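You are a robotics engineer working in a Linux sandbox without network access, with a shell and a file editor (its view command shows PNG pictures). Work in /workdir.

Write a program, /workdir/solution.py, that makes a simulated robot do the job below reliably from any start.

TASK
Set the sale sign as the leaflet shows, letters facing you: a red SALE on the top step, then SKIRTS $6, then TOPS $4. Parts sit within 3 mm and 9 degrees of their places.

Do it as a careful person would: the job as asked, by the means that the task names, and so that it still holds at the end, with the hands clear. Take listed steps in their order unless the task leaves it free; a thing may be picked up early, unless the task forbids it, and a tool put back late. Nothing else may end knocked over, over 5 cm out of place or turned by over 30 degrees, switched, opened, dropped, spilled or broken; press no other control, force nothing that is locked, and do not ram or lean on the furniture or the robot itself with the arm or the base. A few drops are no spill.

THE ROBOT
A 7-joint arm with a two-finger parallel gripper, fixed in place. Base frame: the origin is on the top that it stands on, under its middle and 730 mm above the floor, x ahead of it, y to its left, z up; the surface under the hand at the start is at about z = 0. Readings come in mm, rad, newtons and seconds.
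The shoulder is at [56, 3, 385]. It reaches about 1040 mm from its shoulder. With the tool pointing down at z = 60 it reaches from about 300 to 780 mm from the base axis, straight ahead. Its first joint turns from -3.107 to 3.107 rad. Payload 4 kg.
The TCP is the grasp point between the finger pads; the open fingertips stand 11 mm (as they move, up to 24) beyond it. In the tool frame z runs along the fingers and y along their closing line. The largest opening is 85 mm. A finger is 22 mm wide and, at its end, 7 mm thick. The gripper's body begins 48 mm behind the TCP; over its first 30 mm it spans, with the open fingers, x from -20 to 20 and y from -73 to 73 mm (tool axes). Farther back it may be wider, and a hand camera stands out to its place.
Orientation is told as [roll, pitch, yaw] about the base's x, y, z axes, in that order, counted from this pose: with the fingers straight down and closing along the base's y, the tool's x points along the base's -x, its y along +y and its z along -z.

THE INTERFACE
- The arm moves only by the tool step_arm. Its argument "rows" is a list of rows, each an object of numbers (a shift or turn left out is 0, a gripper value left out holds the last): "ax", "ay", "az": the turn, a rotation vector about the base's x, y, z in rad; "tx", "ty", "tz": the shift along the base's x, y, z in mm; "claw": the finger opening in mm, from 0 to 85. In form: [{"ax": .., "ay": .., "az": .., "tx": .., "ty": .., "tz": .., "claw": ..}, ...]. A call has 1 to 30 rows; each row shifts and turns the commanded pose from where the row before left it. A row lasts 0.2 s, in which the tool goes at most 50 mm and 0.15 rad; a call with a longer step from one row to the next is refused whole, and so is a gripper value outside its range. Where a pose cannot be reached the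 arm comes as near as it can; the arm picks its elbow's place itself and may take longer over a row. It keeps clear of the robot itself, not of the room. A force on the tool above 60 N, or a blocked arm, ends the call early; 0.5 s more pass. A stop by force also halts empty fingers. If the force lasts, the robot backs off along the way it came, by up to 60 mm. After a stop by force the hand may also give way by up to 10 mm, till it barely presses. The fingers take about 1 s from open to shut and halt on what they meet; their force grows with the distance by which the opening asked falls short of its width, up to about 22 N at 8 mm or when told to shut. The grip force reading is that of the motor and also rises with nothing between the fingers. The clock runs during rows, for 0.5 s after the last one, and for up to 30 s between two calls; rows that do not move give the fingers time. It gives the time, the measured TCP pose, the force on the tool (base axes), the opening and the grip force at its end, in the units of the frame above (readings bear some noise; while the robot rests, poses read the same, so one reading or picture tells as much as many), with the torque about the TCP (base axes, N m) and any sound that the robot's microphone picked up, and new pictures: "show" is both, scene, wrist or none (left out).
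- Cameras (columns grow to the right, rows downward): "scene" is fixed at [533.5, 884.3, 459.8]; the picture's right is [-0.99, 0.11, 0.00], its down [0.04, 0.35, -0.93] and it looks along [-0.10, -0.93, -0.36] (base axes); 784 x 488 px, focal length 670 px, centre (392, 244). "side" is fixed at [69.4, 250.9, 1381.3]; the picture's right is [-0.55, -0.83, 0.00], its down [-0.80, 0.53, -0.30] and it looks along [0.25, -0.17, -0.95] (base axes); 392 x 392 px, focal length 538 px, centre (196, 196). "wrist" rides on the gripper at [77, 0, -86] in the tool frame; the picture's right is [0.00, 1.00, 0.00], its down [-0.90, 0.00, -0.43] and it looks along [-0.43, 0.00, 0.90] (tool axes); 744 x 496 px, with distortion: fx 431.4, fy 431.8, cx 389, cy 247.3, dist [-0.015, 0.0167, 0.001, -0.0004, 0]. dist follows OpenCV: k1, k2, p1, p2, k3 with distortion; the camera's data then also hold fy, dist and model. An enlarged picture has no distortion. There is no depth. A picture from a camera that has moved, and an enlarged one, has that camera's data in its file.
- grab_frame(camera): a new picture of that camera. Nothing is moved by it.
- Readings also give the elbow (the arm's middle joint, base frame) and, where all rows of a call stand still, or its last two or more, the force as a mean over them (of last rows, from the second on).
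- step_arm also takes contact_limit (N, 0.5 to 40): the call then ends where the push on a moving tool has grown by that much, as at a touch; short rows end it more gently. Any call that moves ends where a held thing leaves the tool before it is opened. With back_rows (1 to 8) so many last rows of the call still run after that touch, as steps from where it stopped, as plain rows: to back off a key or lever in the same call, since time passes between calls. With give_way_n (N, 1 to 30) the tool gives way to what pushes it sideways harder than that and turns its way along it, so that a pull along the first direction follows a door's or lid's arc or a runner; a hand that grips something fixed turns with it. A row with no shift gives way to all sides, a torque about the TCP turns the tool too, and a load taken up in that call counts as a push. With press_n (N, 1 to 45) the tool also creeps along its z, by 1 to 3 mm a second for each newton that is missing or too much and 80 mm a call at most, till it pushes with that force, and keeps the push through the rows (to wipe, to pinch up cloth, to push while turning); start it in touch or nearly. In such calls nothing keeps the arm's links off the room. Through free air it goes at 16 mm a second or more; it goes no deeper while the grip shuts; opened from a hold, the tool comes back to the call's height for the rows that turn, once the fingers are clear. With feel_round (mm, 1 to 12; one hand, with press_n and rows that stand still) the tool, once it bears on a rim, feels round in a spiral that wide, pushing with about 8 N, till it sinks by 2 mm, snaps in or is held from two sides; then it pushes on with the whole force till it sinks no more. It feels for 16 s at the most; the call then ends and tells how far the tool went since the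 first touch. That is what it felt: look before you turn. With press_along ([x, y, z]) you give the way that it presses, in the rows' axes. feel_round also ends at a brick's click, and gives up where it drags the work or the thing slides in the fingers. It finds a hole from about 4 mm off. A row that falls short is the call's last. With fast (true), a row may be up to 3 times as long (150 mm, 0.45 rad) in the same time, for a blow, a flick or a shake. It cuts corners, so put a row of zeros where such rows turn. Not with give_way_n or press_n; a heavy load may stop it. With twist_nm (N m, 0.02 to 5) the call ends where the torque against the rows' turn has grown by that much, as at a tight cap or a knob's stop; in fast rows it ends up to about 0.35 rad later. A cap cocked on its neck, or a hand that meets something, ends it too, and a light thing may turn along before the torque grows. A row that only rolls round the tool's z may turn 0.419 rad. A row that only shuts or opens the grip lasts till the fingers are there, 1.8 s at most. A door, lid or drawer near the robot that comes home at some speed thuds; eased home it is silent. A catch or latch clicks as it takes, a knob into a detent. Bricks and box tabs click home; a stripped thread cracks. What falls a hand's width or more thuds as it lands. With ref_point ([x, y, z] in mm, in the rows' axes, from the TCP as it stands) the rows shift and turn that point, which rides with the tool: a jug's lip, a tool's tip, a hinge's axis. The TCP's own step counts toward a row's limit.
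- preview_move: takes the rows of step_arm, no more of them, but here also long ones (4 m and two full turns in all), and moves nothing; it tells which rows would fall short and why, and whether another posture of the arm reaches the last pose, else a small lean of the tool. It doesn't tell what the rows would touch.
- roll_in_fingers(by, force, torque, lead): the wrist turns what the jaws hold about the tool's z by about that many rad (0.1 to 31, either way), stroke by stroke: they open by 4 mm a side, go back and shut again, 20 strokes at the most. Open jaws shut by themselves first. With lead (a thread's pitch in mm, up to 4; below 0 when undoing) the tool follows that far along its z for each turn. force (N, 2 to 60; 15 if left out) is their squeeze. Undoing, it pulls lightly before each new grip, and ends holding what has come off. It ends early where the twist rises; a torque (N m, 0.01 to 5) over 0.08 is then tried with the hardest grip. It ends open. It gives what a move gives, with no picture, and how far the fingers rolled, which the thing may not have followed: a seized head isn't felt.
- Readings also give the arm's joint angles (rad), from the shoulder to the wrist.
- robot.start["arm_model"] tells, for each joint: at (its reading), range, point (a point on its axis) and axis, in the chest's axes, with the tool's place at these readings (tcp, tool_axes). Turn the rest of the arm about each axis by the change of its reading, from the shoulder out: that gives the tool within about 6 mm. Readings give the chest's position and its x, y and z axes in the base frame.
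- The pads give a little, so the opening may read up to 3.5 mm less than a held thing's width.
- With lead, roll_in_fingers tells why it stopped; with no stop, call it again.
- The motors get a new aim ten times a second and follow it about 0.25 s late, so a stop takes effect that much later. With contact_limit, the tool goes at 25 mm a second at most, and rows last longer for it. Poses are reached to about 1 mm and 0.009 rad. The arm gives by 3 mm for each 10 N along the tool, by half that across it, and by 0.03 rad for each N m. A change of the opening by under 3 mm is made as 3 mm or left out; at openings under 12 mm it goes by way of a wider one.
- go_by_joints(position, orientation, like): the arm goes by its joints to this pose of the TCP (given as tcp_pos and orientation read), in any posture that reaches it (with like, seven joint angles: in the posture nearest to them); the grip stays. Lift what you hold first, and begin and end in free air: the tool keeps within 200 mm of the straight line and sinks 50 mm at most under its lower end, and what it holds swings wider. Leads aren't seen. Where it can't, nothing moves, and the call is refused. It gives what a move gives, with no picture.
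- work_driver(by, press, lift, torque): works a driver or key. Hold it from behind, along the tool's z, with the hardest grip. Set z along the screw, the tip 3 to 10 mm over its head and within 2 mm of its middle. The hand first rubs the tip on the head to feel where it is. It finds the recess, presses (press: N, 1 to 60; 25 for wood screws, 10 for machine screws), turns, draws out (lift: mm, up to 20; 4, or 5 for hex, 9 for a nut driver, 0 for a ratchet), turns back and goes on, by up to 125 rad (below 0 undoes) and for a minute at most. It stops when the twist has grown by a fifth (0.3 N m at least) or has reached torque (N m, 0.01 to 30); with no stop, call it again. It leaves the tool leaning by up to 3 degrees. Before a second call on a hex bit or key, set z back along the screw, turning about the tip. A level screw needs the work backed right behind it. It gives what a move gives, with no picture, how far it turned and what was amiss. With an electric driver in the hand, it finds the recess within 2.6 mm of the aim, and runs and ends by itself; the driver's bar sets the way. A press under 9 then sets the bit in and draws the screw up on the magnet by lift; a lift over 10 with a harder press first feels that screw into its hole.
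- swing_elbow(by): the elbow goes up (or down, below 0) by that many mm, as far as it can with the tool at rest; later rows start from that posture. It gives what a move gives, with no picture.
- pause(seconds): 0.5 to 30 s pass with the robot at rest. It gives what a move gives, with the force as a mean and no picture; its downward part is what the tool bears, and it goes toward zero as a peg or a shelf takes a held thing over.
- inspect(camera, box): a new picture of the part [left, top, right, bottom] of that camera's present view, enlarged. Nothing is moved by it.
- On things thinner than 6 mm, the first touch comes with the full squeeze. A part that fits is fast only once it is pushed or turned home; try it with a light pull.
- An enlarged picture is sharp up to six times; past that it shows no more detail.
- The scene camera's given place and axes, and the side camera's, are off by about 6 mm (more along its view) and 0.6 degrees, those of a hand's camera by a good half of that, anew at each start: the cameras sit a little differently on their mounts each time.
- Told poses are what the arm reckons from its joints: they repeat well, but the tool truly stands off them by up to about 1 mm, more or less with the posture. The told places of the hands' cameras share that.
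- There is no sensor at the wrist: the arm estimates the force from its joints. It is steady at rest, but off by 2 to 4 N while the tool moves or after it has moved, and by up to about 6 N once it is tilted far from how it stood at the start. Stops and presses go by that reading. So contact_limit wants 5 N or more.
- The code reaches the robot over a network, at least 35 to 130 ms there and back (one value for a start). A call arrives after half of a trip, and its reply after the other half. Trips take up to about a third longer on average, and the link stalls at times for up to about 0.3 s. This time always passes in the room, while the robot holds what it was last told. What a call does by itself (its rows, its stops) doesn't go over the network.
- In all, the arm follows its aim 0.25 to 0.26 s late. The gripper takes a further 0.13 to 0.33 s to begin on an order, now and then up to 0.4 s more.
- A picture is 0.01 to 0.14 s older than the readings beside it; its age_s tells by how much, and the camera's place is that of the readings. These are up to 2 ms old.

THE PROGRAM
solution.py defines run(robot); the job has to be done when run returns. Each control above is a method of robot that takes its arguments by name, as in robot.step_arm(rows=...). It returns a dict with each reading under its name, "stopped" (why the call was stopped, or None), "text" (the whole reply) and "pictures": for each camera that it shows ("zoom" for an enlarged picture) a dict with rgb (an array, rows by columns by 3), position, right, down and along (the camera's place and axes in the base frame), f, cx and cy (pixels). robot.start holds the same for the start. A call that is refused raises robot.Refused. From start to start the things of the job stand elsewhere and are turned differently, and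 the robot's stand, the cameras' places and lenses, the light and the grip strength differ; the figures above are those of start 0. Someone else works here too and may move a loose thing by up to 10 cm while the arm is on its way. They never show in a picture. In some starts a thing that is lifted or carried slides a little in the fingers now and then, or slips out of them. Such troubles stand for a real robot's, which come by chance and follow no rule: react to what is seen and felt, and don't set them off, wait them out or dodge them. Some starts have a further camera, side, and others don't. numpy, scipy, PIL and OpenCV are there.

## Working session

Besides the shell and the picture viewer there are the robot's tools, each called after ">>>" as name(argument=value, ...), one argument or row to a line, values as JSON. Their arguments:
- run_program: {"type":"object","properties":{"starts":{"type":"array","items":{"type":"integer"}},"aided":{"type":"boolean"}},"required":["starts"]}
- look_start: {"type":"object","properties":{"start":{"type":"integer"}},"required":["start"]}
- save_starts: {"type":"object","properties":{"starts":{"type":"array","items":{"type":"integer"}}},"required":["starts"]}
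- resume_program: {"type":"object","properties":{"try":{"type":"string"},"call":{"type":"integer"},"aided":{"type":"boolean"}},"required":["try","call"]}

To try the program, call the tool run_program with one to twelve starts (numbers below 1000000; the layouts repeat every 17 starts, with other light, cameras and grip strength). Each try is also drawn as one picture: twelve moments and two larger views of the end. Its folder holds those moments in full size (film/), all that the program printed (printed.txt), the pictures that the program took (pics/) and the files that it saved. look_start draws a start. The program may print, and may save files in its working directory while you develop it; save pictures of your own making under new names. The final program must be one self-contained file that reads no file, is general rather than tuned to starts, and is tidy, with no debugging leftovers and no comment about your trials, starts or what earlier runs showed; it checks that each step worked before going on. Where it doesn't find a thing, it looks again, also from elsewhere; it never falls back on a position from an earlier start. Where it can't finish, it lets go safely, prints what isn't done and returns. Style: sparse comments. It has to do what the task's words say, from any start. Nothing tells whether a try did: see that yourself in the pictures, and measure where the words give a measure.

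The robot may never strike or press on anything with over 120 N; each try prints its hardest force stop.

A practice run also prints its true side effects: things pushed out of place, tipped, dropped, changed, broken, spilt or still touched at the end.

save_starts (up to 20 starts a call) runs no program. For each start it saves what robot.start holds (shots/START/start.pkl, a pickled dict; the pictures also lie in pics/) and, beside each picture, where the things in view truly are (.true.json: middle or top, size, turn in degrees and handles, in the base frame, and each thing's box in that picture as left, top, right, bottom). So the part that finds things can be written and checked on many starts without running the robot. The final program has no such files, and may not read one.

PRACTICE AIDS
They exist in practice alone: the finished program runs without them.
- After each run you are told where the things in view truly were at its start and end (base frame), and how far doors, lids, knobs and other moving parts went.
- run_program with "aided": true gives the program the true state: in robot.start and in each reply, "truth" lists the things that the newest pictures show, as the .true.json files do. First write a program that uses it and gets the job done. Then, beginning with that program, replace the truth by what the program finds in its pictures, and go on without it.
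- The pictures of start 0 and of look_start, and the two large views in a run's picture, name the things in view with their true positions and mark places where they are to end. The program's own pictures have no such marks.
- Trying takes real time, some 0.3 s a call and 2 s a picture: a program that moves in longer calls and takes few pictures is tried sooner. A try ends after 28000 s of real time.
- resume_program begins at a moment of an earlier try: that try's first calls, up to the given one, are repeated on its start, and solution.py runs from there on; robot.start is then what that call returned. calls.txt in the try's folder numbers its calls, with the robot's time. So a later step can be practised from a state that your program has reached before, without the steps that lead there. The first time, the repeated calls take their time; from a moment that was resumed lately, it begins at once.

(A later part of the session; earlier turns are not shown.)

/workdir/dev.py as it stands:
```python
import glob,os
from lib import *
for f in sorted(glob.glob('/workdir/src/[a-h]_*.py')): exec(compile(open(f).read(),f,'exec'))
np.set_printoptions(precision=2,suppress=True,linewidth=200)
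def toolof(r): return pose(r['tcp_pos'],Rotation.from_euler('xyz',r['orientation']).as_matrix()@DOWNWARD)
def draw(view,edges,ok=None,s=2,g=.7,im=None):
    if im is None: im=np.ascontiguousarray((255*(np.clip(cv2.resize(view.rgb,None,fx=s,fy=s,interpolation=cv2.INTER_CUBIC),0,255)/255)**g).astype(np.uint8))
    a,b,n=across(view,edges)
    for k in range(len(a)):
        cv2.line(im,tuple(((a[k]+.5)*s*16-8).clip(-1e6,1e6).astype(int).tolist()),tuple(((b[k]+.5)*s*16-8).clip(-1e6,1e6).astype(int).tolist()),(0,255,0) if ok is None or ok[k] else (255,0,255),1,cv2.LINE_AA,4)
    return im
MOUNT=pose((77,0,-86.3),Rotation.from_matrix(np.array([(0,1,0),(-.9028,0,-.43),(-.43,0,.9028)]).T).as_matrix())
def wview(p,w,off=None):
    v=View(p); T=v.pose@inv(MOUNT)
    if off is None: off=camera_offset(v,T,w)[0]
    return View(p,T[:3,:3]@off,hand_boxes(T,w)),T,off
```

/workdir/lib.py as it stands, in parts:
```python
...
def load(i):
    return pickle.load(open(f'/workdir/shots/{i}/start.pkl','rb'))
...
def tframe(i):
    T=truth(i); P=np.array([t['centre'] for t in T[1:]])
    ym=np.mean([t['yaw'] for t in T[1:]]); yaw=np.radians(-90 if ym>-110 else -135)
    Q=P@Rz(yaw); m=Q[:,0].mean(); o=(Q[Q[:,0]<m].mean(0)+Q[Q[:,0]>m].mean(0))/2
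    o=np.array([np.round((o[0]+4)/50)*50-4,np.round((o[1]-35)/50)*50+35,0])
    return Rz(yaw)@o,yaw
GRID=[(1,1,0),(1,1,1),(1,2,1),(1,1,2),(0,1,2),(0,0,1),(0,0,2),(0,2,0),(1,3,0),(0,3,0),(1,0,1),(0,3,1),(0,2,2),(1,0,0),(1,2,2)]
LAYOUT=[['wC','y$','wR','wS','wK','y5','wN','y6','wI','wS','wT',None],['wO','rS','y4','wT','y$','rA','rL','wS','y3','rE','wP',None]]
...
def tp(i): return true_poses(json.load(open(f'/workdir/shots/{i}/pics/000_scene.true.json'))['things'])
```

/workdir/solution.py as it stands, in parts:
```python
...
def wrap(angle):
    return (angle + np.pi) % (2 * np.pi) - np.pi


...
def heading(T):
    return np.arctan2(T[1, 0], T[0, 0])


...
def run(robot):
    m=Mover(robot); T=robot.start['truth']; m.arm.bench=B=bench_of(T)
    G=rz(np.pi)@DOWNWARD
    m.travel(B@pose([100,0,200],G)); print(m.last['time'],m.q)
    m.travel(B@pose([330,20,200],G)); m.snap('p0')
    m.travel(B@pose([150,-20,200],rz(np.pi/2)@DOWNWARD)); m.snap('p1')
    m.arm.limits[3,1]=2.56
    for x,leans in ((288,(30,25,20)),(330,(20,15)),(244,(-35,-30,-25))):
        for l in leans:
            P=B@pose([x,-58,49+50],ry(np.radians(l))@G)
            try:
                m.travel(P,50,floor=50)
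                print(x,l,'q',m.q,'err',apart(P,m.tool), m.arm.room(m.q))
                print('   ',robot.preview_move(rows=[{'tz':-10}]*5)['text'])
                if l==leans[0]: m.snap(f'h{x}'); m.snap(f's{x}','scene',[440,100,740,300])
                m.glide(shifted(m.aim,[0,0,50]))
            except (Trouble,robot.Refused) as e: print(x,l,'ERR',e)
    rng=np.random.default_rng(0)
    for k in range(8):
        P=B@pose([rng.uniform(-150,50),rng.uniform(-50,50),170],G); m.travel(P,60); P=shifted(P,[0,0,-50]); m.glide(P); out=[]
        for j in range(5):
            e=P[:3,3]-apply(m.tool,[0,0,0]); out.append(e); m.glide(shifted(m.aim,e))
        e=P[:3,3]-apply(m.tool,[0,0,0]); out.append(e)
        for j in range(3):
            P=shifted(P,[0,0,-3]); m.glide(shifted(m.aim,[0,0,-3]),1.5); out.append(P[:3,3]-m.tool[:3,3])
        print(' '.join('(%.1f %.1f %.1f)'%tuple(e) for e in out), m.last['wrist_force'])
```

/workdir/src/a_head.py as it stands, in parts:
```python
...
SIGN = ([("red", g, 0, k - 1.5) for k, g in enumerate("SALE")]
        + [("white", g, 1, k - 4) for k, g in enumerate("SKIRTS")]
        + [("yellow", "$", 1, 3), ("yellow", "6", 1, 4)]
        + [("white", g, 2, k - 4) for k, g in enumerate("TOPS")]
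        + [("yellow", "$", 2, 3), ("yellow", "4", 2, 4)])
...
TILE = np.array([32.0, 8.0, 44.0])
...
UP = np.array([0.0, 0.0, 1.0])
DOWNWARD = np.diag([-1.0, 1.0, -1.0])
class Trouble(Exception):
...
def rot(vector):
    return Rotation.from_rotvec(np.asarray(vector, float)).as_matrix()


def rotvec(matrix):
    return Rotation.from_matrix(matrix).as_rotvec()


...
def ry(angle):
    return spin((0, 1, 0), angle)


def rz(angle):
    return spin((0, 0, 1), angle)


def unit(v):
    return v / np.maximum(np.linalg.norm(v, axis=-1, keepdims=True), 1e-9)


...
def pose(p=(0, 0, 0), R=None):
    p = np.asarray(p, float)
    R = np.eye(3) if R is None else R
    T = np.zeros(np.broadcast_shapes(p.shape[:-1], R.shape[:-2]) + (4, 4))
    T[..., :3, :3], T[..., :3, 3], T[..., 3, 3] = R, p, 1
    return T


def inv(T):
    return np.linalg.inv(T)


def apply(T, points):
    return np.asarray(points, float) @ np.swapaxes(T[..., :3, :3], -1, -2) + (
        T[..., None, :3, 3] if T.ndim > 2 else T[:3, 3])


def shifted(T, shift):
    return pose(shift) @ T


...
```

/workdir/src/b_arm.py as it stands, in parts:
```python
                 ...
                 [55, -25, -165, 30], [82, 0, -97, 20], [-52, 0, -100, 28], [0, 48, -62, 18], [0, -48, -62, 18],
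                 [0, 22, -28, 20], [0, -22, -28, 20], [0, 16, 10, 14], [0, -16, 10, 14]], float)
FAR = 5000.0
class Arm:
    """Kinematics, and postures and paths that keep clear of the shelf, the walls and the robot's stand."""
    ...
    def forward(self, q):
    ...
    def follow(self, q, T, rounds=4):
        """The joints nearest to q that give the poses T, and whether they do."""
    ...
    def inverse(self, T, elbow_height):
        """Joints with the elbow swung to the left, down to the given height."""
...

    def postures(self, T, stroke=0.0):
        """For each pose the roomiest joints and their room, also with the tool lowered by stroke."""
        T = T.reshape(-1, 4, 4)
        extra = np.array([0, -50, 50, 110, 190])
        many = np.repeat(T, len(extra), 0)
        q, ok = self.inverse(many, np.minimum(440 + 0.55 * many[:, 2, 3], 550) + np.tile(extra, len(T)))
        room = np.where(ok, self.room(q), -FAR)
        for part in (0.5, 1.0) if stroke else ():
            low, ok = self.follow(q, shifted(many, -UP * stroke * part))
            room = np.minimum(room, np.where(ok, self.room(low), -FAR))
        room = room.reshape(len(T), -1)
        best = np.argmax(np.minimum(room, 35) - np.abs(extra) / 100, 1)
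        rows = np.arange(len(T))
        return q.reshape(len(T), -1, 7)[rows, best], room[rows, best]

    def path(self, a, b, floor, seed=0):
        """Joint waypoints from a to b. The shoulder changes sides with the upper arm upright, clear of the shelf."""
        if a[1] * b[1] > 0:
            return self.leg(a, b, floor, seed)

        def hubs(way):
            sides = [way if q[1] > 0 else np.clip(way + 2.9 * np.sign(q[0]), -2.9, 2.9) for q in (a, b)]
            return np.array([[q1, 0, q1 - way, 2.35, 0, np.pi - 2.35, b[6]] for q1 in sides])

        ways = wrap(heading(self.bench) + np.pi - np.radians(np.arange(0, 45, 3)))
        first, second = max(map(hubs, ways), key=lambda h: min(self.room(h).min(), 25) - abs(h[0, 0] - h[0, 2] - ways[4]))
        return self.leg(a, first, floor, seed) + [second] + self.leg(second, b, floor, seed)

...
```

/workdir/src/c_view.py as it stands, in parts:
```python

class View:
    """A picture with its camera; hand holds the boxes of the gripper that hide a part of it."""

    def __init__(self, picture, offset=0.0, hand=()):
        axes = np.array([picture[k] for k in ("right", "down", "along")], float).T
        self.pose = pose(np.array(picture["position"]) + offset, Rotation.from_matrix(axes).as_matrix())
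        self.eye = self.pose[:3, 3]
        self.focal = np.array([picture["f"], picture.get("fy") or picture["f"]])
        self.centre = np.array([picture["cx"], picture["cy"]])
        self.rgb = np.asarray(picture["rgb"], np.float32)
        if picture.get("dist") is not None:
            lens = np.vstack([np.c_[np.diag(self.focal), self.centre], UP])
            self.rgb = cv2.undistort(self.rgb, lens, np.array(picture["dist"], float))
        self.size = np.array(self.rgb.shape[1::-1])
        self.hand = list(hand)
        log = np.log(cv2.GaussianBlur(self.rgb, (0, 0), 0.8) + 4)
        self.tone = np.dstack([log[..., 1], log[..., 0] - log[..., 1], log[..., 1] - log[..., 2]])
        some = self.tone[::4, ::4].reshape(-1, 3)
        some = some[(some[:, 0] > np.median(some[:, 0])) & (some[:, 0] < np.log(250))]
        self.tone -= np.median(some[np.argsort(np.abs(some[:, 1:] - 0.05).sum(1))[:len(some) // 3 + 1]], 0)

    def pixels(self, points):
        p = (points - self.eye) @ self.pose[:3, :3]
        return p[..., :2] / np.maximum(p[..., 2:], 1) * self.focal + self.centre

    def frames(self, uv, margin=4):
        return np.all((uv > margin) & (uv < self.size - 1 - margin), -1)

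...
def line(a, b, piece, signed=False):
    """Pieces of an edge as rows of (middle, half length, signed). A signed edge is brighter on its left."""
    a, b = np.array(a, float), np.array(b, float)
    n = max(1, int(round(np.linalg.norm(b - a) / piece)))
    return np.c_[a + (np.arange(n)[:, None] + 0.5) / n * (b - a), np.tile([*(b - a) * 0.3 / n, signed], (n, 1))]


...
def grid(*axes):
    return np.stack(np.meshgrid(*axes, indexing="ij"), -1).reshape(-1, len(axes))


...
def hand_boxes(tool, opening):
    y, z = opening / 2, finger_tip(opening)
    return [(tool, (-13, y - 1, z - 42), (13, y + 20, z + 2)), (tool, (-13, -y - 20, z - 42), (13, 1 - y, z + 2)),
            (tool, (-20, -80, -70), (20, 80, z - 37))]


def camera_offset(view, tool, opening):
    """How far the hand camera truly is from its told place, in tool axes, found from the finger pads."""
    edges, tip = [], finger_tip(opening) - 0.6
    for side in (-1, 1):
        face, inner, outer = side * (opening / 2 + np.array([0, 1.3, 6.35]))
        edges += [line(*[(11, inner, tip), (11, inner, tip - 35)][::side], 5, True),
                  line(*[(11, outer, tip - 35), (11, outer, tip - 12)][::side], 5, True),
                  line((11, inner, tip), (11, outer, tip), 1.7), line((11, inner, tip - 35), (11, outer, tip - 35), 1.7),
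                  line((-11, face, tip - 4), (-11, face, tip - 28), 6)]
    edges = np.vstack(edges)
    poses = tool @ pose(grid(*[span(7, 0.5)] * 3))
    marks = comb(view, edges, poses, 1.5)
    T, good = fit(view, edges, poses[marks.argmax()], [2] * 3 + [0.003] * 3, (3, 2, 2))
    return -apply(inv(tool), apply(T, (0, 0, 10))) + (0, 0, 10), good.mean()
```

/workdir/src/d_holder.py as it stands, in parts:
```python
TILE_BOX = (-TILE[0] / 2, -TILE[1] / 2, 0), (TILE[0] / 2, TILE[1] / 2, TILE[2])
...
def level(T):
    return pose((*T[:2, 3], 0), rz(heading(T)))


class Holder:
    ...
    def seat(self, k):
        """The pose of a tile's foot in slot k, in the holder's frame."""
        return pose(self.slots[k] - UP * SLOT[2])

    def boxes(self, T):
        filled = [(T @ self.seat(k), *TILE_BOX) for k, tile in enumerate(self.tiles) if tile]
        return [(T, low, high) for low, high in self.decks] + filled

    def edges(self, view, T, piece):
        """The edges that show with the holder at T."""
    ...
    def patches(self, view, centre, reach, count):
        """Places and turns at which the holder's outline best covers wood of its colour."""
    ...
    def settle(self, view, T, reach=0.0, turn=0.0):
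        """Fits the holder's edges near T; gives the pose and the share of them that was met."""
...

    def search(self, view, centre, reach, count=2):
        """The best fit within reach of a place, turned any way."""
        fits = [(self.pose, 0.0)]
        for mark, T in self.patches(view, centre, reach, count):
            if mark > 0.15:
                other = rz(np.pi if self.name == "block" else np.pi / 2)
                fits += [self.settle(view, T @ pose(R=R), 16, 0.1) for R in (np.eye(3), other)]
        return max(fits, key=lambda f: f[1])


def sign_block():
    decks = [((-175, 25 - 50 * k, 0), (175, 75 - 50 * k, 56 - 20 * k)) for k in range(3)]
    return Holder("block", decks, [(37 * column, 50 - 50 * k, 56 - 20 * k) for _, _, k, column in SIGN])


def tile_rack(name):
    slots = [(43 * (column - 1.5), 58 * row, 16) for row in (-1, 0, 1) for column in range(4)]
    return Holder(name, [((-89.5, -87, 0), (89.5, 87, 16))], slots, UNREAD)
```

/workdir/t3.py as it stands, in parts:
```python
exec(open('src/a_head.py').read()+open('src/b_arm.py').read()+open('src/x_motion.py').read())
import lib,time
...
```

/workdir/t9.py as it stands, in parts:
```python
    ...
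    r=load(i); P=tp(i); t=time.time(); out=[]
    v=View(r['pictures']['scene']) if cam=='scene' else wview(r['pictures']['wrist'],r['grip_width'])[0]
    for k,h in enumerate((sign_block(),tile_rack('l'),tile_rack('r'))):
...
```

```bash
cd /workdir; ls runs/004_start5 runs/004_start5/pics | head -50; cat runs/004_start5/calls.txt | head -20; df -h /workdir | tail -1; cat > t10.py <<'E'
from dev import *
E=[];O=[]
for i in range(17):
    r=load(i); P=tp(i)
    v,T,off=wview(r['pictures']['wrist'],r['grip_width']); O.append(off)
    h=sign_block(); e=h.edges(v,P[0],7)
    if len(e)<200: continue
    F,q=h.settle(v,P[0],8,.03); e=h.edges(v,F,7)
    F,g=fit(v,e,F,(20,20,20,.02,.02,.1),(2,2,2))
    if g.mean()>.8: E.append(np.r_[F[:3,3]-P[0][:3,3],1000*rotvec(F[:3,:3]@P[0][:3,:3].T)]); print(i,E[-1],off)
print(np.mean(E,0),np.std(E,0),np.mean(O,0))
E
python t10.py
```

```text
runs/004_start5:
a0.pkl
a1.pkl
a10.pkl
a2.pkl
a3.pkl
a4.pkl
a5.pkl
a6.pkl
a7.pkl
a8.pkl
a9.pkl
calls.txt
film
film.png
pics
printed.txt
s7.pkl
s8.pkl
solution.py
z10.pkl
z8.pkl

runs/004_start5/pics:
000_scene.json
000_scene.png
000_side.json
000_side.png
000_wrist.json
000_wrist.png
003_wrist.json
003_wrist.png
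005_wrist.json
005_wrist.png
008_wrist.json
008_wrist.png
014_wrist.json
014_wrist.png
023_wrist.json
023_wrist.png
025_wrist.json
025_wrist.png
027_wrist.json
027_wrist.png
030_wrist.json
030_wrist.png
031_scene.json
031_scene.png
035_wrist.json
035_wrist.png
1 11.9 s go_by_joints
2 11.9 s grab_frame
3 16.2 s go_by_joints
4 16.2 s grab_frame
5 19.3 s go_by_joints
6 19.4 s grab_frame
7 21.7 s step_arm
8 24.2 s step_arm
9 26.4 s go_by_joints
10 27.7 s step_arm
11 27.7 s grab_frame
12 28.5 s step_arm
13 29.2 s step_arm
14 29.9 s step_arm
15 30.7 s step_arm
16 31.5 s step_arm
17 32.2 s step_arm
18 33.6 s step_arm
19 33.6 s grab_frame
20 35.0 s step_arm
/dev/vda        252G  1.6G   80G   2% /
0 [ -0.61  -1.94  -1.38  -9.8  -12.02   8.28] [-4.6   0.76  7.71]
1 [-1.59  0.74 -3.4   6.38  6.08 -3.06] [-0.36 -1.5   8.02]
2 [ 0.55 -1.68 -3.96  2.54  1.46 -9.16] [5.05 1.85 5.93]
3 [-1.7  -0.9  -2.11  1.79 -3.03 11.57] [ 3.35 -2.92 -2.64]
5 [ 0.49  0.31 -3.2  10.36  2.15 12.33] [ 2.81  3.56 -4.93]
6 [-0.37  0.4  -1.67  1.36 -6.76  6.91] [1.25 1.44 3.68]
7 [ 1.84 -2.3  -0.88 -4.66 -7.03  0.51] [-1.5  -3.8  -2.41]
9 [  0.6    0.54  -2.93   4.56  -0.88 -10.29] [-1.76  0.68 -0.15]
11 [ 0.61 -2.75 -1.99 -5.41 -1.38  0.77] [-0.93 -2.    0.51]
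12 [ 0.09 -1.81 -2.55 -4.18  6.71  0.82] [-0.6   0.56  3.79]
13 [-1.4   1.74 -2.27  1.78  7.81  1.09] [-2.2  -1.89  1.84]
16 [ 0.98 -2.87 -1.4   5.99 -2.38  6.06] [ 4.52  1.96 -4.55]
[-0.04 -0.88 -2.31  0.89 -0.77  2.15] [1.06 1.49 0.89 5.58 5.77 6.98] [-0.59  0.    2.17]
```

```bash
cd /workdir; sed -i 's/finger_tip(opening) - 0.6/finger_tip(opening) - 2.9/' src/c_view.py
python - <<'E'
s=open('src/b_arm.py').read()
old=s[s.index('    def postures('):s.index('    def path(')]
new='''    def postures(self, routes):
        """For each route, a row of poses, the roomiest joints to begin it with and the least room along it."""
        extra = np.array([0, -50, 50, 110, 190])
        many = np.repeat(routes, len(extra), 0)
        first, ok = self.inverse(many[:, 0], np.minimum(440 + 0.55 * many[:, 0, 2, 3], 550) + np.tile(extra, len(routes)))
        q, room = first.copy(), np.where(ok, self.room(first), -FAR)
        for k in range(1, many.shape[1]):
            live = room > -20
            if live.any():
                q[live], ok = self.follow(q[live], many[live, k])
                room[live] = np.minimum(room[live], np.where(ok, self.room(q[live]), -FAR))
        room = room.reshape(len(routes), -1)
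        best = np.argmax(np.minimum(room, 35) - np.abs(extra) / 100, 1)
        rows = np.arange(len(routes))
        return first.reshape(len(routes), -1, 7)[rows, best], room[rows, best]

'''
s=s.replace(old,new)
s=s.replace("[0, 16, 10, 14], [0, -16, 10, 14]]","[0, 0, 8, 22]]")
open('src/b_arm.py','w').write(s)
E
cat > src/e_hand.py <<'E'


MOUNT = pose((77, 0, -86.3), np.array([(0, 1, 0), (-0.90283, 0, -0.43), (-0.43, 0, 0.90283)]).T)
CARRY = 165.0
FLOOR = 115.0


class Hand:
    """Moves the tool and takes its pictures. aim is the commanded pose, tool the measured one."""

    def __init__(self, robot):
        self.robot, self.arm = robot, Arm(robot.start)
        self.offset = np.zeros(3)
        self.note(robot.start)
        self.aim = self.tool

    def note(self, reply):
        self.reply, self.q, self.opening = reply, np.array(reply["joint angles"]), reply["grip_width"]
        self.tool = pose(reply["tcp_pos"], Rotation.from_euler("xyz", reply["orientation"]).as_matrix() @ DOWNWARD)
        self.picture = (reply.get("pictures") or {}).get("wrist")
        if reply["stopped"]:
            self.aim = self.tool
        return not reply["stopped"]

    def look(self):
        if self.picture is None:
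            self.picture = self.robot.grab_frame(camera="wrist")["pictures"]["wrist"]
        self.tool = camera_pose(self.picture) @ inv(MOUNT)
        return View(self.picture, self.tool[:3, :3] @ self.offset, hand_boxes(self.tool, self.opening))

    def rows(self, route, step=40.0):
        rows = []
        for A, B in zip([self.aim, *route], route):
            move = np.r_[B[:3, 3] - A[:3, 3], rotvec(B[:3, :3] @ A[:3, :3].T)]
            n = int(max(np.linalg.norm(move[:3]) / step, np.linalg.norm(move[3:]) / 0.12)) + 1
            rows += [dict(zip(("tx", "ty", "tz", "ax", "ay", "az"), (move / n).tolist())) for _ in range(n)]
        return rows

    def glide(self, *route, step=40.0, claw=None, **options):
        """Straight through the poses; false if stopped."""
        rows = self.rows(route, step)
        if claw is not None:
            rows[0]["claw"] = claw
        self.aim = route[-1]
        return all(self.note(self.robot.step_arm(rows=rows[k:k + 30], **options)) for k in range(0, len(rows), 30))

    def grip(self, claw):
        self.note(self.robot.step_arm(rows=[{"claw": claw}]))

    def reaches(self, route):
        return "every row is in reach" in self.robot.preview_move(rows=self.rows(route, 20))["text"].lower()

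    def travel(self, goal):
        """Goes to the given joint angles along a planned path."""
        for seed in range(4):
            try:
                if all(self.swing(q) for q in self.arm.path(self.q, goal, FLOOR, seed)):
                    return
            except self.robot.Refused:
                pass
        raise Trouble("no clear way for the arm")

    def swing(self, goal):
        for q in np.linspace(self.q, goal, int(np.abs(goal - self.q).max() / 1.6) + 2)[1:]:
            T = self.arm.forward(q)[0][0]
            turn = Rotation.from_matrix(T[:3, :3] @ DOWNWARD).as_euler("xyz")
            reply = self.robot.go_by_joints(position=T[:3, 3].tolist(), orientation=turn.tolist(), like=q.tolist())
            self.aim = T
            if not self.note(reply):
                return False
        return True

    def vantage(self, points, seed, front=None):
        """Goes where the camera has all the points in view and, with front, looks at upright faces turned that way."""
        rng, n = np.random.default_rng(seed), 20000
        R = rot(rng.normal(0, 0.25, (n, 3)) * (1, 1, 0)) @ rz(rng.uniform(-np.pi, np.pi, n)) @ DOWNWARD
        ray = np.c_[rng.uniform(-0.5, 0.5, n), rng.uniform(-0.35, -0.1, n), np.ones(n)] * rng.uniform(180, 420, (n, 1))
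        T = pose(points.mean(0) - (R @ apply(MOUNT, ray)[..., None])[..., 0], R)
        eye = T @ MOUNT
        seen = apply(inv(eye), points)
        x, y = seen[..., 0] / seen[..., 2], seen[..., 1] / seen[..., 2]
        cost = ray[:, 2] / 100 + 3 * (1 + R[:, 2, 2]) + 30 * np.maximum.reduce([np.abs(x) - 0.78, -0.53 - y, y - 0.08, 0 * x]).max(1)
        if front is not None:
            back = unit(eye[:, None, :3, 3] - points)
            slant = np.arctan2(back @ front, back[..., 2])
            cost += 20 * np.maximum.reduce([0.4 - back @ front, slant - 0.85, 0 * slant]).max(1)
        cost += FAR * (T[:, 2, 3] < CARRY) + rng.uniform(0, min(seed, 2), n)
        some = np.argsort(cost)[:400]
        q, room = self.arm.postures(T[some, None])
        cost = cost[some] + 0.3 * np.abs(q - self.q).max(1) + FAR * (room < 25)
        if cost.min() > FAR:
            raise Trouble("no place to look from")
        self.travel(q[cost.argmin()])
        return self.look()
E
python - <<'E'
s=open('src/c_view.py').read()
s=s.replace('''class View:''','''def camera_pose(picture):
    axes = np.array([picture[k] for k in ("right", "down", "along")], float).T
    return pose(picture["position"], Rotation.from_matrix(axes).as_matrix())


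class View:''')
s=s.replace('''        axes = np.array([picture[k] for k in ("right", "down", "along")], float).T
        self.pose = pose(np.array(picture["position"]) + offset, Rotation.from_matrix(axes).as_matrix())
''','''        self.pose = shifted(camera_pose(picture), offset)
''').replace("offset=0.0, hand=()","offset=(0, 0, 0), hand=()")
open('src/c_view.py','w').write(s)
E
cat > src/f_grasp.py <<'E'


def grasp(lean, side):
    """The tool in the frame of a tile's foot: leaning in the tile's plane, the camera on its right (side 1) or left."""
    R = ry(np.radians(lean)) @ rz(np.pi * (side > 0)) @ DOWNWARD
    return pose(UP * (TILE[2] - 11) - 12 * R[:, 2], R)


GRASPS = [(lean, side) for side in (1, -1) for lean in (0, 7, -7, 14, -14, 21, -21, 27, -27, 32, -32, 38, -38, 44, -44)
          if lean * side < 33]
LIFT = 55.0


def approaches(arm, tools):
    """For each tool pose at a slot: the gate above it, the joints there and the room on the way down."""
    outward = tools[:, :3, 3] - arm.hand * tools[:, :3, 2] - arm.shoulder
    outward = unit(outward * (1, 1, 0))
    routes = []
    for k in (0, 35, 70):
        gate = shifted(tools, k * outward + UP * np.maximum(CARRY - tools[:, 2:3, 3], LIFT + 20))
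        lift = shifted(tools, UP * LIFT)
        routes.append(np.stack([gate, (gate + lift) / 2, lift, (lift + tools) / 2, tools], 1))
    routes = np.stack(routes, 1)
    q, room = arm.postures(routes.reshape(-1, 5, 4, 4))
    room = room.reshape(-1, 3)
    rows, best = np.arange(len(tools)), np.argmax(np.minimum(room, 20) - [0, 2, 4], 1)
    return routes[rows, best, 0], q.reshape(-1, 3, 7)[rows, best], room[rows, best]
E
cat > t11.py <<'E'
from dev import *
import time,sys
for i in map(int,sys.argv[1:]) if sys.argv[1:] else range(17):
    r=load(i); P=tp(i); arm=Arm(r); o,y=tframe(i); arm.bench=pose(o,rz(y))
    H=[sign_block(),tile_rack('l'),tile_rack('r')]
    G=np.array([grasp(*g) for g in GRASPS]); t=time.time()
    src=GRID+[(0,3,0),(0,1,0),(1,2,0)]; src[11]=(0,3,1); src[9]=(0,1,2)
    names=[s[1] for s in SIGN]
    where={}
    for k in (0,1):
        for j,n in enumerate(LAYOUT[k]):
            if n: where.setdefault(n,[]).append((k+1,j))
    out=[]
    for k,s in enumerate(SIGN):
        a=approaches(arm,P[0]@H[0].seat(k)@G)[2]; best=None
        for h,j in where[s[0][0]+s[1]]:
            b=approaches(arm,P[h]@H[h].seat(j)@G)[2]; m=np.minimum(a,b)
            c=np.minimum(m,20)-np.array([abs(g[0]) for g in GRASPS])*.3-np.array([g[0]*g[1]<0 for g in GRASPS])*3; g=c.argmax()
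            if best is None or c[g]>best[0]: best=(c[g],g,m[g],(h,j),a,b)
        where[s[0][0]+s[1]].remove(best[3])
        if best[2]<10: 
            out.append('%s:NO(%d)'%(s[1],best[2])); print('   ',s[1],'place',[(g,int(x)) for g,x in zip(GRASPS,best[4]) if x>-5],'\n      pick',[(g,int(x)) for g,x in zip(GRASPS,best[5]) if x>-5])
        else: out.append('%s:%d%s%s'%(s[1],GRASPS[best[1]][0],'+' if GRASPS[best[1]][1]>0 else '-','' if best[2]>=20 else '(%d)'%best[2]))
    print(i,' '.join(out),round(time.time()-t,1))
E
python t11.py
```

```text
    4 place [((-21, 1), -1), ((-27, 1), 44), ((-32, 1), 44), ((-38, 1), 44), ((-44, 1), 43), ((-21, -1), -1), ((-27, -1), 44), ((-32, -1), 44)] 
      pick [((21, 1), 43), ((27, 1), 44), ((32, 1), 44), ((21, -1), 43), ((27, -1), 44), ((32, -1), 44), ((38, -1), 44), ((44, -1), 43)]
0 S:32+ A:14+ L:7+ E:0+ S:0+ K:0+ I:0+ R:0+ T:0+ S:0+ $:-14- 6:-21- T:14+ O:-32- P:0+ S:0+ $:-21- 4:NO(-31) 1.7
1 S:21+ A:0+ L:0+ E:0+ S:0+ K:0+ I:0+ R:0+ T:0+ S:0+ $:0+ 6:0+ T:0+ O:27+ P:0+ S:0+ $:0+ 4:14+ 2.2
2 S:7+ A:0+ L:0+ E:0+ S:0+ K:0+ I:0+ R:0+ T:0+ S:0+ $:0+ 6:0+ T:0+ O:14+ P:0+ S:0-(18) $:0+ 4:0+ 1.8
3 S:0+ A:0+ L:0+ E:0+ S:0+ K:0+ I:0+ R:0+ T:0+ S:0+ $:0+ 6:0+ T:0+ O:0+ P:0+ S:0+ $:0+ 4:0+ 1.7
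4 S:7+ A:0+ L:0+ E:0+ S:0+ K:0+ I:0+ R:0+ T:0+ S:0+ $:0+ 6:0+ T:0+ O:14+ P:0+ S:0+ $:0+ 4:0+ 2.2
5 S:7+ A:0+ L:0+ E:0+ S:0+ K:0+ I:0+ R:0+ T:0+ S:0+ $:0+ 6:0+ T:0+ O:14+ P:0+ S:0+ $:0+ 4:0+ 1.7
6 S:7+ A:0+ L:0+ E:0+ S:0+ K:0+ I:0+ R:0-(19) T:0+ S:0+ $:0+ 6:0+ T:0+ O:14+ P:0+ S:0+ $:0+ 4:14+ 1.8
7 S:7+ A:0+ L:0+ E:0+ S:0+ K:0+ I:0+ R:0+ T:0+ S:0+ $:0+ 6:0+ T:0+ O:14+ P:0+ S:0+ $:0+ 4:0+ 2.1
8 S:0+ A:0+ L:0+ E:0+ S:0+ K:0+ I:0+ R:0+ T:0+ S:0+ $:0+ 6:0+ T:0+ O:0+ P:0+ S:0+ $:0+ 4:0+ 2.2
9 S:7+ A:0+ L:0+ E:0+ S:0+ K:0+ I:0+ R:0+ T:0+ S:0+ $:0+ 6:0+ T:0+ O:21+ P:0+ S:0+ $:0+ 4:0+ 1.5
    4 place [((-7, 1), 44), ((-14, 1), 44), ((-21, 1), 44), ((-27, 1), 44), ((-32, 1), 44), ((-38, 1), 44), ((-44, 1), 43), ((-7, -1), 44), ((-14, -1), 44), ((-21, -1), 44), ((-27, -1), 44), ((-32, -1), 44)] 
      pick [((21, 1), 43), ((27, 1), 44), ((32, 1), 44), ((21, -1), 43), ((27, -1), 44), ((32, -1), 44), ((38, -1), 44), ((44, -1), 43)]
10 S:32+ A:14+ L:7+ E:0+ S:0+ K:0+ I:0+ R:0+ T:0+ S:0+ $:0+ 6:0+ T:14+ O:-32- P:0+ S:0+ $:-14- 4:NO(-30) 1.8
11 S:21+ A:0+ L:0+ E:0+ S:0+ K:0+ I:0+ R:0+ T:0+ S:0+ $:0+ 6:0+ T:0+ O:27+ P:0+ S:0+ $:0+ 4:7+ 1.9
12 S:7+ A:0+ L:0+ E:0+ S:0+ K:0+ I:0+ R:0+ T:0+ S:0+ $:0+ 6:0+ T:0+ O:14+ P:0+ S:0+ $:0+ 4:0+ 1.6
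    O place [((0, 1), 45), ((7, 1), 44), ((-7, 1), 44), ((14, 1), 44), ((-14, 1), 44), ((21, 1), 44), ((-21, 1), 44), ((-27, 1), 44), ((-32, 1), 44), ((-38, 1), 44), ((-44, 1), 43), ((0, -1), 45), ((7, -1), 44), ((-7, -1), 44), ((14, -1), 44), ((-14, -1), 44), ((21, -1), 44), ((-21, -1), 44), ((-27, -1), 44), ((-32, -1), 44)] 
      pick [((21, 1), -1), ((27, 1), 44), ((32, 1), 44), ((21, -1), -1), ((27, -1), 44), ((32, -1), 44), ((38, -1), 44), ((44, -1), 43)]
13 S:14+ A:0+ L:0+ E:0+ S:0+ K:0+ I:0+ R:0+ T:0+ S:0+ $:0+ 6:0+ T:0+ O:NO(-1) P:0+ S:0+ $:32+ 4:27+ 1.5
14 S:7+ A:0+ L:0+ E:0+ S:0+ K:0+ I:0+ R:0+ T:0+ S:0+ $:0+ 6:0+ T:0+ O:14+ P:0+ S:0+(18) $:-7- 4:27+ 1.7
15 S:0+ A:0+ L:0+ E:0+ S:0+ K:0+ I:0+ R:0+ T:0+ S:0+ $:0+ 6:0+ T:0+ O:7+ P:0+ S:0+ $:0+ 4:0+ 2.0
16 S:7+ A:0+ L:0+ E:0+ S:0+ K:0+ I:0+ R:0+ T:0+ S:0+ $:0+ 6:0+ T:0+ O:14+ P:0+ S:0-(18) $:0+ 4:0+ 1.7
```

```bash
cd /workdir; python - <<'E'
s=open('src/f_grasp.py').read()
s=s.replace('''GRASPS = [(lean, side) for side in (1, -1) for lean in (0, 7, -7, 14, -14, 21, -21, 27, -27, 32, -32, 38, -38, 44, -44)
          if lean * side < 33]''','''GRASPS = [(lean, side) for side in (1, -1) for lean in range(-44, 45, 4) if lean * side < 33]''')
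s+='''

def held_edges(view, T):
    """The edges of a tile at T that show when it is seen edge on."""
    x, y, z = TILE / (2, 2, 1) * (np.sign(apply(inv(T), view.eye)[0]), 1, 1)
    edges = [line((u, -y, w), (u, y, w), 1.6)[1:-1] for u, w in ((x, 0), (x, z), (-x, z))]
    for v in (-y, y):
        edges += [line((x, v, 0), (x, v, z), 5), line((x, v, z), (-x, v, z), 5)]
    return np.vstack(edges)
'''
open('src/f_grasp.py','w').write(s)
s=open('src/d_holder.py').read()
s=s.replace('''    def boxes(self, T):''','''    def corners(self):
        return apply(self.pose, grid(*zip(self.low, self.high)))

    def boxes(self, T):''')
old=s[s.index('    def search('):s.index('def sign_block')]
new='''    def search(self, view, centre, reach, known):
        """The best fit within reach of a place; turned much as before if the turn is known, else any way."""
        fits = [(self.pose, 0.0)]
        turns = np.arange(0, 2 * np.pi, np.pi if self.name == "block" else np.pi / 2)
        for mark, T in self.patches(view, centre, reach, 2):
            off = np.abs(wrap(heading(T) + turns - heading(self.pose)))
            if mark > 0.15:
                fits += [self.settle(view, T @ pose(R=rz(turn)), 16, 0.1) for turn in turns[np.argsort(off)[:2 - known]]]
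        return max(fits, key=lambda f: f[1])


'''
s=s.replace(old,new)
open('src/d_holder.py','w').write(s)
E
cat > src/g_job.py <<'E'


class Setback(Exception):
    pass


class Job:
    def __init__(self, robot):
        self.robot, self.hand = robot, Hand(robot)
        self.block, self.racks = sign_block(), [tile_rack("left rack"), tile_rack("right rack")]
        self.held = self.load = None
        self.barred = set()

    def survey(self):
        """Rough places from the fixed camera. The racks flank the block and give the bench its frame."""
        view = View(self.robot.start["pictures"]["scene"])
        found = self.block.patches(view, (0, 0), 850, 1) + self.racks[0].patches(view, (0, 0), 850, 2)
        if min(mark for mark, _ in found) < 0.33:
            raise Trouble("block or racks not found")
        found[1:] = sorted(found[1:], key=lambda f: -np.cross(found[0][1][:3, 3], f[1][:3, 3])[2])
        row = found[2][1][:3, 3] - found[1][1][:3, 3]
        for holder, (_, T) in zip([self.block, *self.racks], found):
            holder.pose = pose(T[:3, 3], rz(np.arctan2(row[1], row[0])))
            holder.pose = level(holder.search(view, T[:3, 3], 30, False)[0])
        self.set_bench()

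    def set_bench(self):
        left, right = (rack.pose[:3, 3] for rack in self.racks)
        self.hand.arm.bench = pose((left + right) / 2, rz(np.arctan2(*(right - left)[1::-1])))

    def calibrate(self):
        view = self.hand.look()
        self.hand.offset, share = camera_offset(view, self.hand.tool, self.hand.opening)
        say("offset", self.hand.offset, share)

    def locate(self, holder, known=True):
        for seed in range(5):
            front = None if known or holder is self.block else -holder.pose[:3, 1]
            points = holder.corners()
            view = self.hand.vantage(points, seed, front)
            T, share = holder.search(view, holder.pose[:3, 3], 140, known)
            say("locate", holder.name, inv(holder.pose) @ T, share)
            if share > 0.4:
                holder.pose = level(T)
                if share > 0.6 and view.frames(view.pixels(holder.corners())).mean() > 0.7:
                    return view
        raise Trouble(f"the {holder.name} is not found")

    def track(self, holder, k, view):
        """The seat of slot k as this picture shows it."""
        T, share = holder.settle(view, holder.pose, 4, 0.02)
        say("  track", holder.name, inv(holder.pose) @ T, share)
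        if share < 0.55:
            self.astray = holder
            raise Setback(f"the {holder.name} is not where it was")
        holder.pose = level(T)
        return pose((T @ holder.seat(k))[:3, 3], holder.pose[:3, :3])

    def rooms(self, holder, k):
        tools = holder.pose @ holder.seat(k) @ np.array([grasp(*g) for g in GRASPS])
        barred = [(holder.name, k, g) in self.barred for g in GRASPS]
        return np.where(barred, -FAR, approaches(self.hand.arm, tools)[2])

    def choose(self, *rooms):
        """The best grasp that has room at all of the slots, and its cost."""
        lean, side = np.array(GRASPS).T
        room = np.min(rooms, 0)
        cost = 0.3 * np.abs(lean) + 4 * (lean * side < 0) + (side < 0) - np.minimum(room, 20) + FAR * (room < 6)
        return GRASPS[cost.argmin()], cost.min()

    def fetch(self, k):
        """One move that brings a tile for slot k nearer: into it, or to a slot where it can be gripped anew."""
        there = self.rooms(self.block, k)
        sources = [(rack, j, self.rooms(rack, j)) for rack in self.racks for j in range(12) if rack.tiles[j] == SIGN[k][:2]]
        sources += [(self.block, j, self.rooms(self.block, j)) for j in range(len(SIGN))
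                    if self.block.tiles[j] == SIGN[k][:2] != SIGN[j][:2]]
        if not sources:
            raise Trouble("no such tile in the racks")
        moves = [(*self.choose(here, there), holder, j, self.block, k) for holder, j, here in sources]
        if min(move[1] for move in moves) > FAR / 2:
            for rack, free in [(rack, j) for rack in self.racks for j in range(12) if not rack.tiles[j]]:
                between = self.rooms(rack, free)
                for holder, j, here in sources:
                    g, cost = self.choose(here, between)
                    moves.append((g, cost + self.choose(between, there)[1] + 100, holder, j, rack, free))
        g, cost, source, j, target, k = min(moves, key=lambda move: move[1])
        if cost > FAR / 2:
            raise Trouble("the tile is out of reach")
        say("MOVE", source.tiles[j], source.name, j, "->", target.name, k, g, cost)
        self.pick(source, j, g)
        self.place(target, k, g)

    def arrive(self, holder, k, g):
        """Goes to the gate over a slot; gives the gate and the seat as seen from there."""
        for _ in range(4):
            gate, q, room = (x[0] for x in approaches(self.hand.arm, (holder.pose @ holder.seat(k) @ grasp(*g))[None]))
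            if room < 0:
                raise Setback("the slot is out of reach")
            self.hand.travel(q)
            try:
                seat = self.track(holder, k, self.hand.look())
            except Setback:
                self.locate(holder)
                continue
            tool = seat @ grasp(*g)
            if not self.hand.reaches([shifted(tool, UP * LIFT), tool]):
                self.barred.add((holder.name, k, g))
                raise Setback("the slot is out of reach")
            return gate, seat
        raise Trouble(f"the {holder.name} does not stay put")

    def steer(self, tool):
        """The aim that brings the measured tool to the given pose."""
        return pose(self.hand.aim[:3, 3] + tool[:3, 3] - self.hand.tool[:3, 3], tool[:3, :3])

    def pick(self, holder, k, g):
        hand = self.hand
        gate, seat = self.arrive(holder, k, g)
        tool = seat @ grasp(*g)
        hand.glide(shifted(tool, UP * LIFT), shifted(tool, UP * 36), claw=24, show="wrist")
        seat = self.track(holder, k, hand.look())
        hand.glide(self.steer(shifted(seat @ grasp(*g), UP * 30)), self.steer(seat @ grasp(*g)), contact_limit=12, show="wrist")
        seat = self.track(holder, k, hand.look())
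        say("  at grasp", inv(seat @ grasp(*g)) @ hand.tool)
        self.held = inv(hand.tool) @ seat
        hand.grip(0)
        say("  grip", hand.opening, hand.reply["gripper_force"])
        self.load, holder.tiles[k] = holder.tiles[k], None
        hand.glide(shifted(hand.aim, UP * 14), step=7)
        hand.glide(shifted(hand.aim, UP * (LIFT - 14)), gate, show="wrist")
        self.gauge(hand.look())

    def gauge(self, view):
        T = self.hand.tool @ self.held
        edges = held_edges(view, T)
        F, good = fit(view, edges, T, (2, 2, 0.5, 0.01, 0.005, 0.01), (5, 3, 2))
        say("  gauge", inv(T) @ F, good.mean(), self.hand.opening)
        self.held = inv(self.hand.tool) @ F
        return F

    def place(self, holder, k, g):
        hand = self.hand
        gate, seat = self.arrive(holder, k, g)
        self.gauge(hand.look())
        tool = seat @ grasp(*g)
        tool = shifted(tool, seat[:3, 3] - (tool @ self.held)[:3, 3])
        hand.glide(shifted(tool, UP * LIFT), shifted(tool, UP * 16), show="wrist")
        for _ in range(4):
            view = hand.look()
            tile = self.gauge(view)
            view.hand.append((tile, *TILE_BOX))
            seat = self.track(holder, k, view)
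            miss = seat[:3, 3] + UP * 15 - tile[:3, 3]
            say("  miss", seat[:3, :3].T @ miss, inv(seat) @ tile)
            if np.hypot(*miss[:2]) < 0.35:
                break
            hand.glide(shifted(hand.aim, miss), show="wrist")
        before = np.array(hand.reply["wrist_force"])
        top = hand.tool[2, 3]
        free = hand.glide(shifted(hand.aim, miss - UP * 14.5), contact_limit=8, step=3, show="wrist")
        say("  insert", free, top - hand.tool[2, 3], np.array(hand.reply["wrist_force"]) - before)
        self.gauge(hand.look())
        hand.grip(24)
        holder.tiles[k], self.load, self.held = self.load, None, None
        hand.glide(shifted(hand.aim, UP * LIFT), gate, show="wrist")
        self.track(holder, k, hand.look())

    def work(self):
        self.survey()
        self.calibrate()
        self.hand.grip(24)
        for rack, names in zip(self.racks, LAYOUT):
            self.locate(rack, False)
            rack.tiles = [n and ({"w": "white", "y": "yellow", "r": "red"}[n[0]], n[1]) for n in names]
        self.set_bench()
        self.locate(self.block, False)
        for k, wanted in enumerate(SIGN):
            for _ in range(8):
                if self.block.tiles[k] != wanted[:2]:
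                    try:
                        self.fetch(k)
                    except Setback as setback:
                        say("SETBACK", setback)
                        if self.load:
                            raise


def run(robot):
    try:
        Job(watch(robot)).work()
    except (Trouble, Setback) as trouble:
        print("not done:", trouble)
E
cat > src/z_debug.py <<'E'


import pickle, time
np.set_printoptions(precision=2, suppress=True, linewidth=200)
LAYOUT=[['wC','y$','wR','wS','wK','y5','wN','y6','wI','wS','wT',None],['wO','rS','y4','wT','y$','rA','rL','wS','y3','rE','wP',None]]
LOG = {"n": 0, "t": 0, "f": None}


def say(*a):
    out = []
    for x in a:
        if isinstance(x, np.ndarray) and x.shape == (4, 4):
            out.append("[%.2f %.2f %.2f | %.1f %.1f %.1f]" % (*x[:3, 3], *np.degrees(rotvec(x[:3, :3]))))
        elif isinstance(x, (float, np.floating)):
            out.append("%.2f" % x)
        else:
            out.append(str(x))
    if LOG["f"] is None:
        LOG["f"] = open("log.txt", "w")
    LOG["f"].write("%d %.0fs %s\n" % (LOG["n"], LOG["t"], " ".join(out))); LOG["f"].flush()


class watch:
    def __init__(self, robot):
        self.r, self.start, self.Refused = robot, robot.start, robot.Refused
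        self.f = open("calls.pkl", "wb")
        pickle.dump(("start", {}, robot.start), self.f)

    def __getattr__(self, name):
        def call(**k):
            try:
                r = getattr(self.r, name)(**k)
            except self.Refused as e:
                say("REFUSED", name, e); pickle.dump((name, k, str(e)), self.f); raise
            LOG["n"] += 1; LOG["t"] = r.get("time", LOG["t"])
            q = dict(r); q["pictures"] = {c: dict(p, rgb=cv2.imencode(".png", p["rgb"])[1]) for c, p in (r.get("pictures") or {}).items()}
            pickle.dump((name, k, q), self.f); self.f.flush()
            if r.get("stopped"): say("STOP", name, r["stopped"], r.get("wrist_force"))
            if name == "preview_move" and "every row is in reach" not in r["text"].lower(): say("PREVIEW", r["text"])
            if "sound" in r["text"].lower() or "heard" in r["text"].lower(): say("TEXT", r["text"][-300:].replace("\n", " | "))
            if "elbow" in r and r["elbow"][2] > 590: say("elbow", r["elbow"][2])
            return r
        return call
E
cat > build.sh <<'E'
cd /workdir; cat src/[a-h]_*.py src/z_debug.py > solution.py; python -c "import solution"
E
sh build.sh
```

```text
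(no output)
```

>>> run_program(
  starts=[5],
  aided=true,
)

```text
start 5: the program ran to its end; ended at 525 s after 408 calls; force stops 0; side effects: sign tile is still touched; picture: runs/009_start5/film.png
truly, at the start (base frame, mm): sign block middle [389.0, 158.0, 28.0], turned -89.0 degrees; letter tile middle [268.0, -133.0, 27.0], turned -86.0 degrees; letter tile middle [326.0, -129.0, 27.0], turned -86.0 degrees; letter tile middle [329.0, -172.0, 27.0], turned -86.0 degrees; letter tile middle [384.0, -125.0, 27.0], turned -86.0 degrees; letter tile middle [403.0, 468.0, 27.0], turned -90.0 degrees; letter tile middle [346.0, 512.0, 27.0], turned -90.0 degrees; letter tile middle [404.0, 511.0, 27.0], turned -90.0 degrees; letter tile middle [287.0, 426.0, 27.0], turned -90.0 degrees; letter tile middle [274.0, -219.0, 27.0], turned -86.0 degrees; letter tile middle [287.0, 383.0, 27.0], turned -90.0 degrees; price tile middle [323.0, -86.0, 27.0], turned -86.0 degrees; price tile middle [345.0, 383.0, 27.0], turned -90.0 degrees; letter tile middle [403.0, 425.0, 27.0], turned -90.0 degrees; letter tile middle [265.0, -90.0, 27.0], turned -86.0 degrees; letter tile middle [387.0, -168.0, 27.0], turned -86.0 degrees
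truly, at the end (base frame, mm): sign block middle [389.0, 158.0, 28.0], turned -89.0 degrees; letter tile middle [438.0, 219.0, 68.0], turned -89.0 degrees; letter tile middle [439.0, 177.0, 76.0], turned -89.0 degrees; letter tile middle [440.0, 140.0, 67.0], turned -89.0 degrees; letter tile middle [440.0, 98.0, 68.0], turned -89.0 degrees; letter tile middle [412.0, 472.0, 27.0], turned -90.0 degrees; letter tile middle [387.0, 267.0, 47.0], turned -89.0 degrees; letter tile middle [387.0, 230.0, 47.0], turned -89.0 degrees; letter tile middle [389.0, 193.0, 47.0], turned -89.0 degrees; letter tile middle [274.0, -219.0, 27.0], turned -86.0 degrees; letter tile middle [338.0, 192.0, 27.0], turned -89.0 degrees; price tile middle [341.0, 47.0, 27.0], turned -89.0 degrees; price tile middle [392.0, 12.0, 47.0], turned -88.0 degrees; letter tile middle [389.0, 156.0, 47.0], turned -89.0 degrees; letter tile middle [337.0, 265.0, 27.0], turned -89.0 degrees; letter tile middle [338.0, 229.0, 27.0], turned -89.0 degrees
not done: the block is not where it was
```

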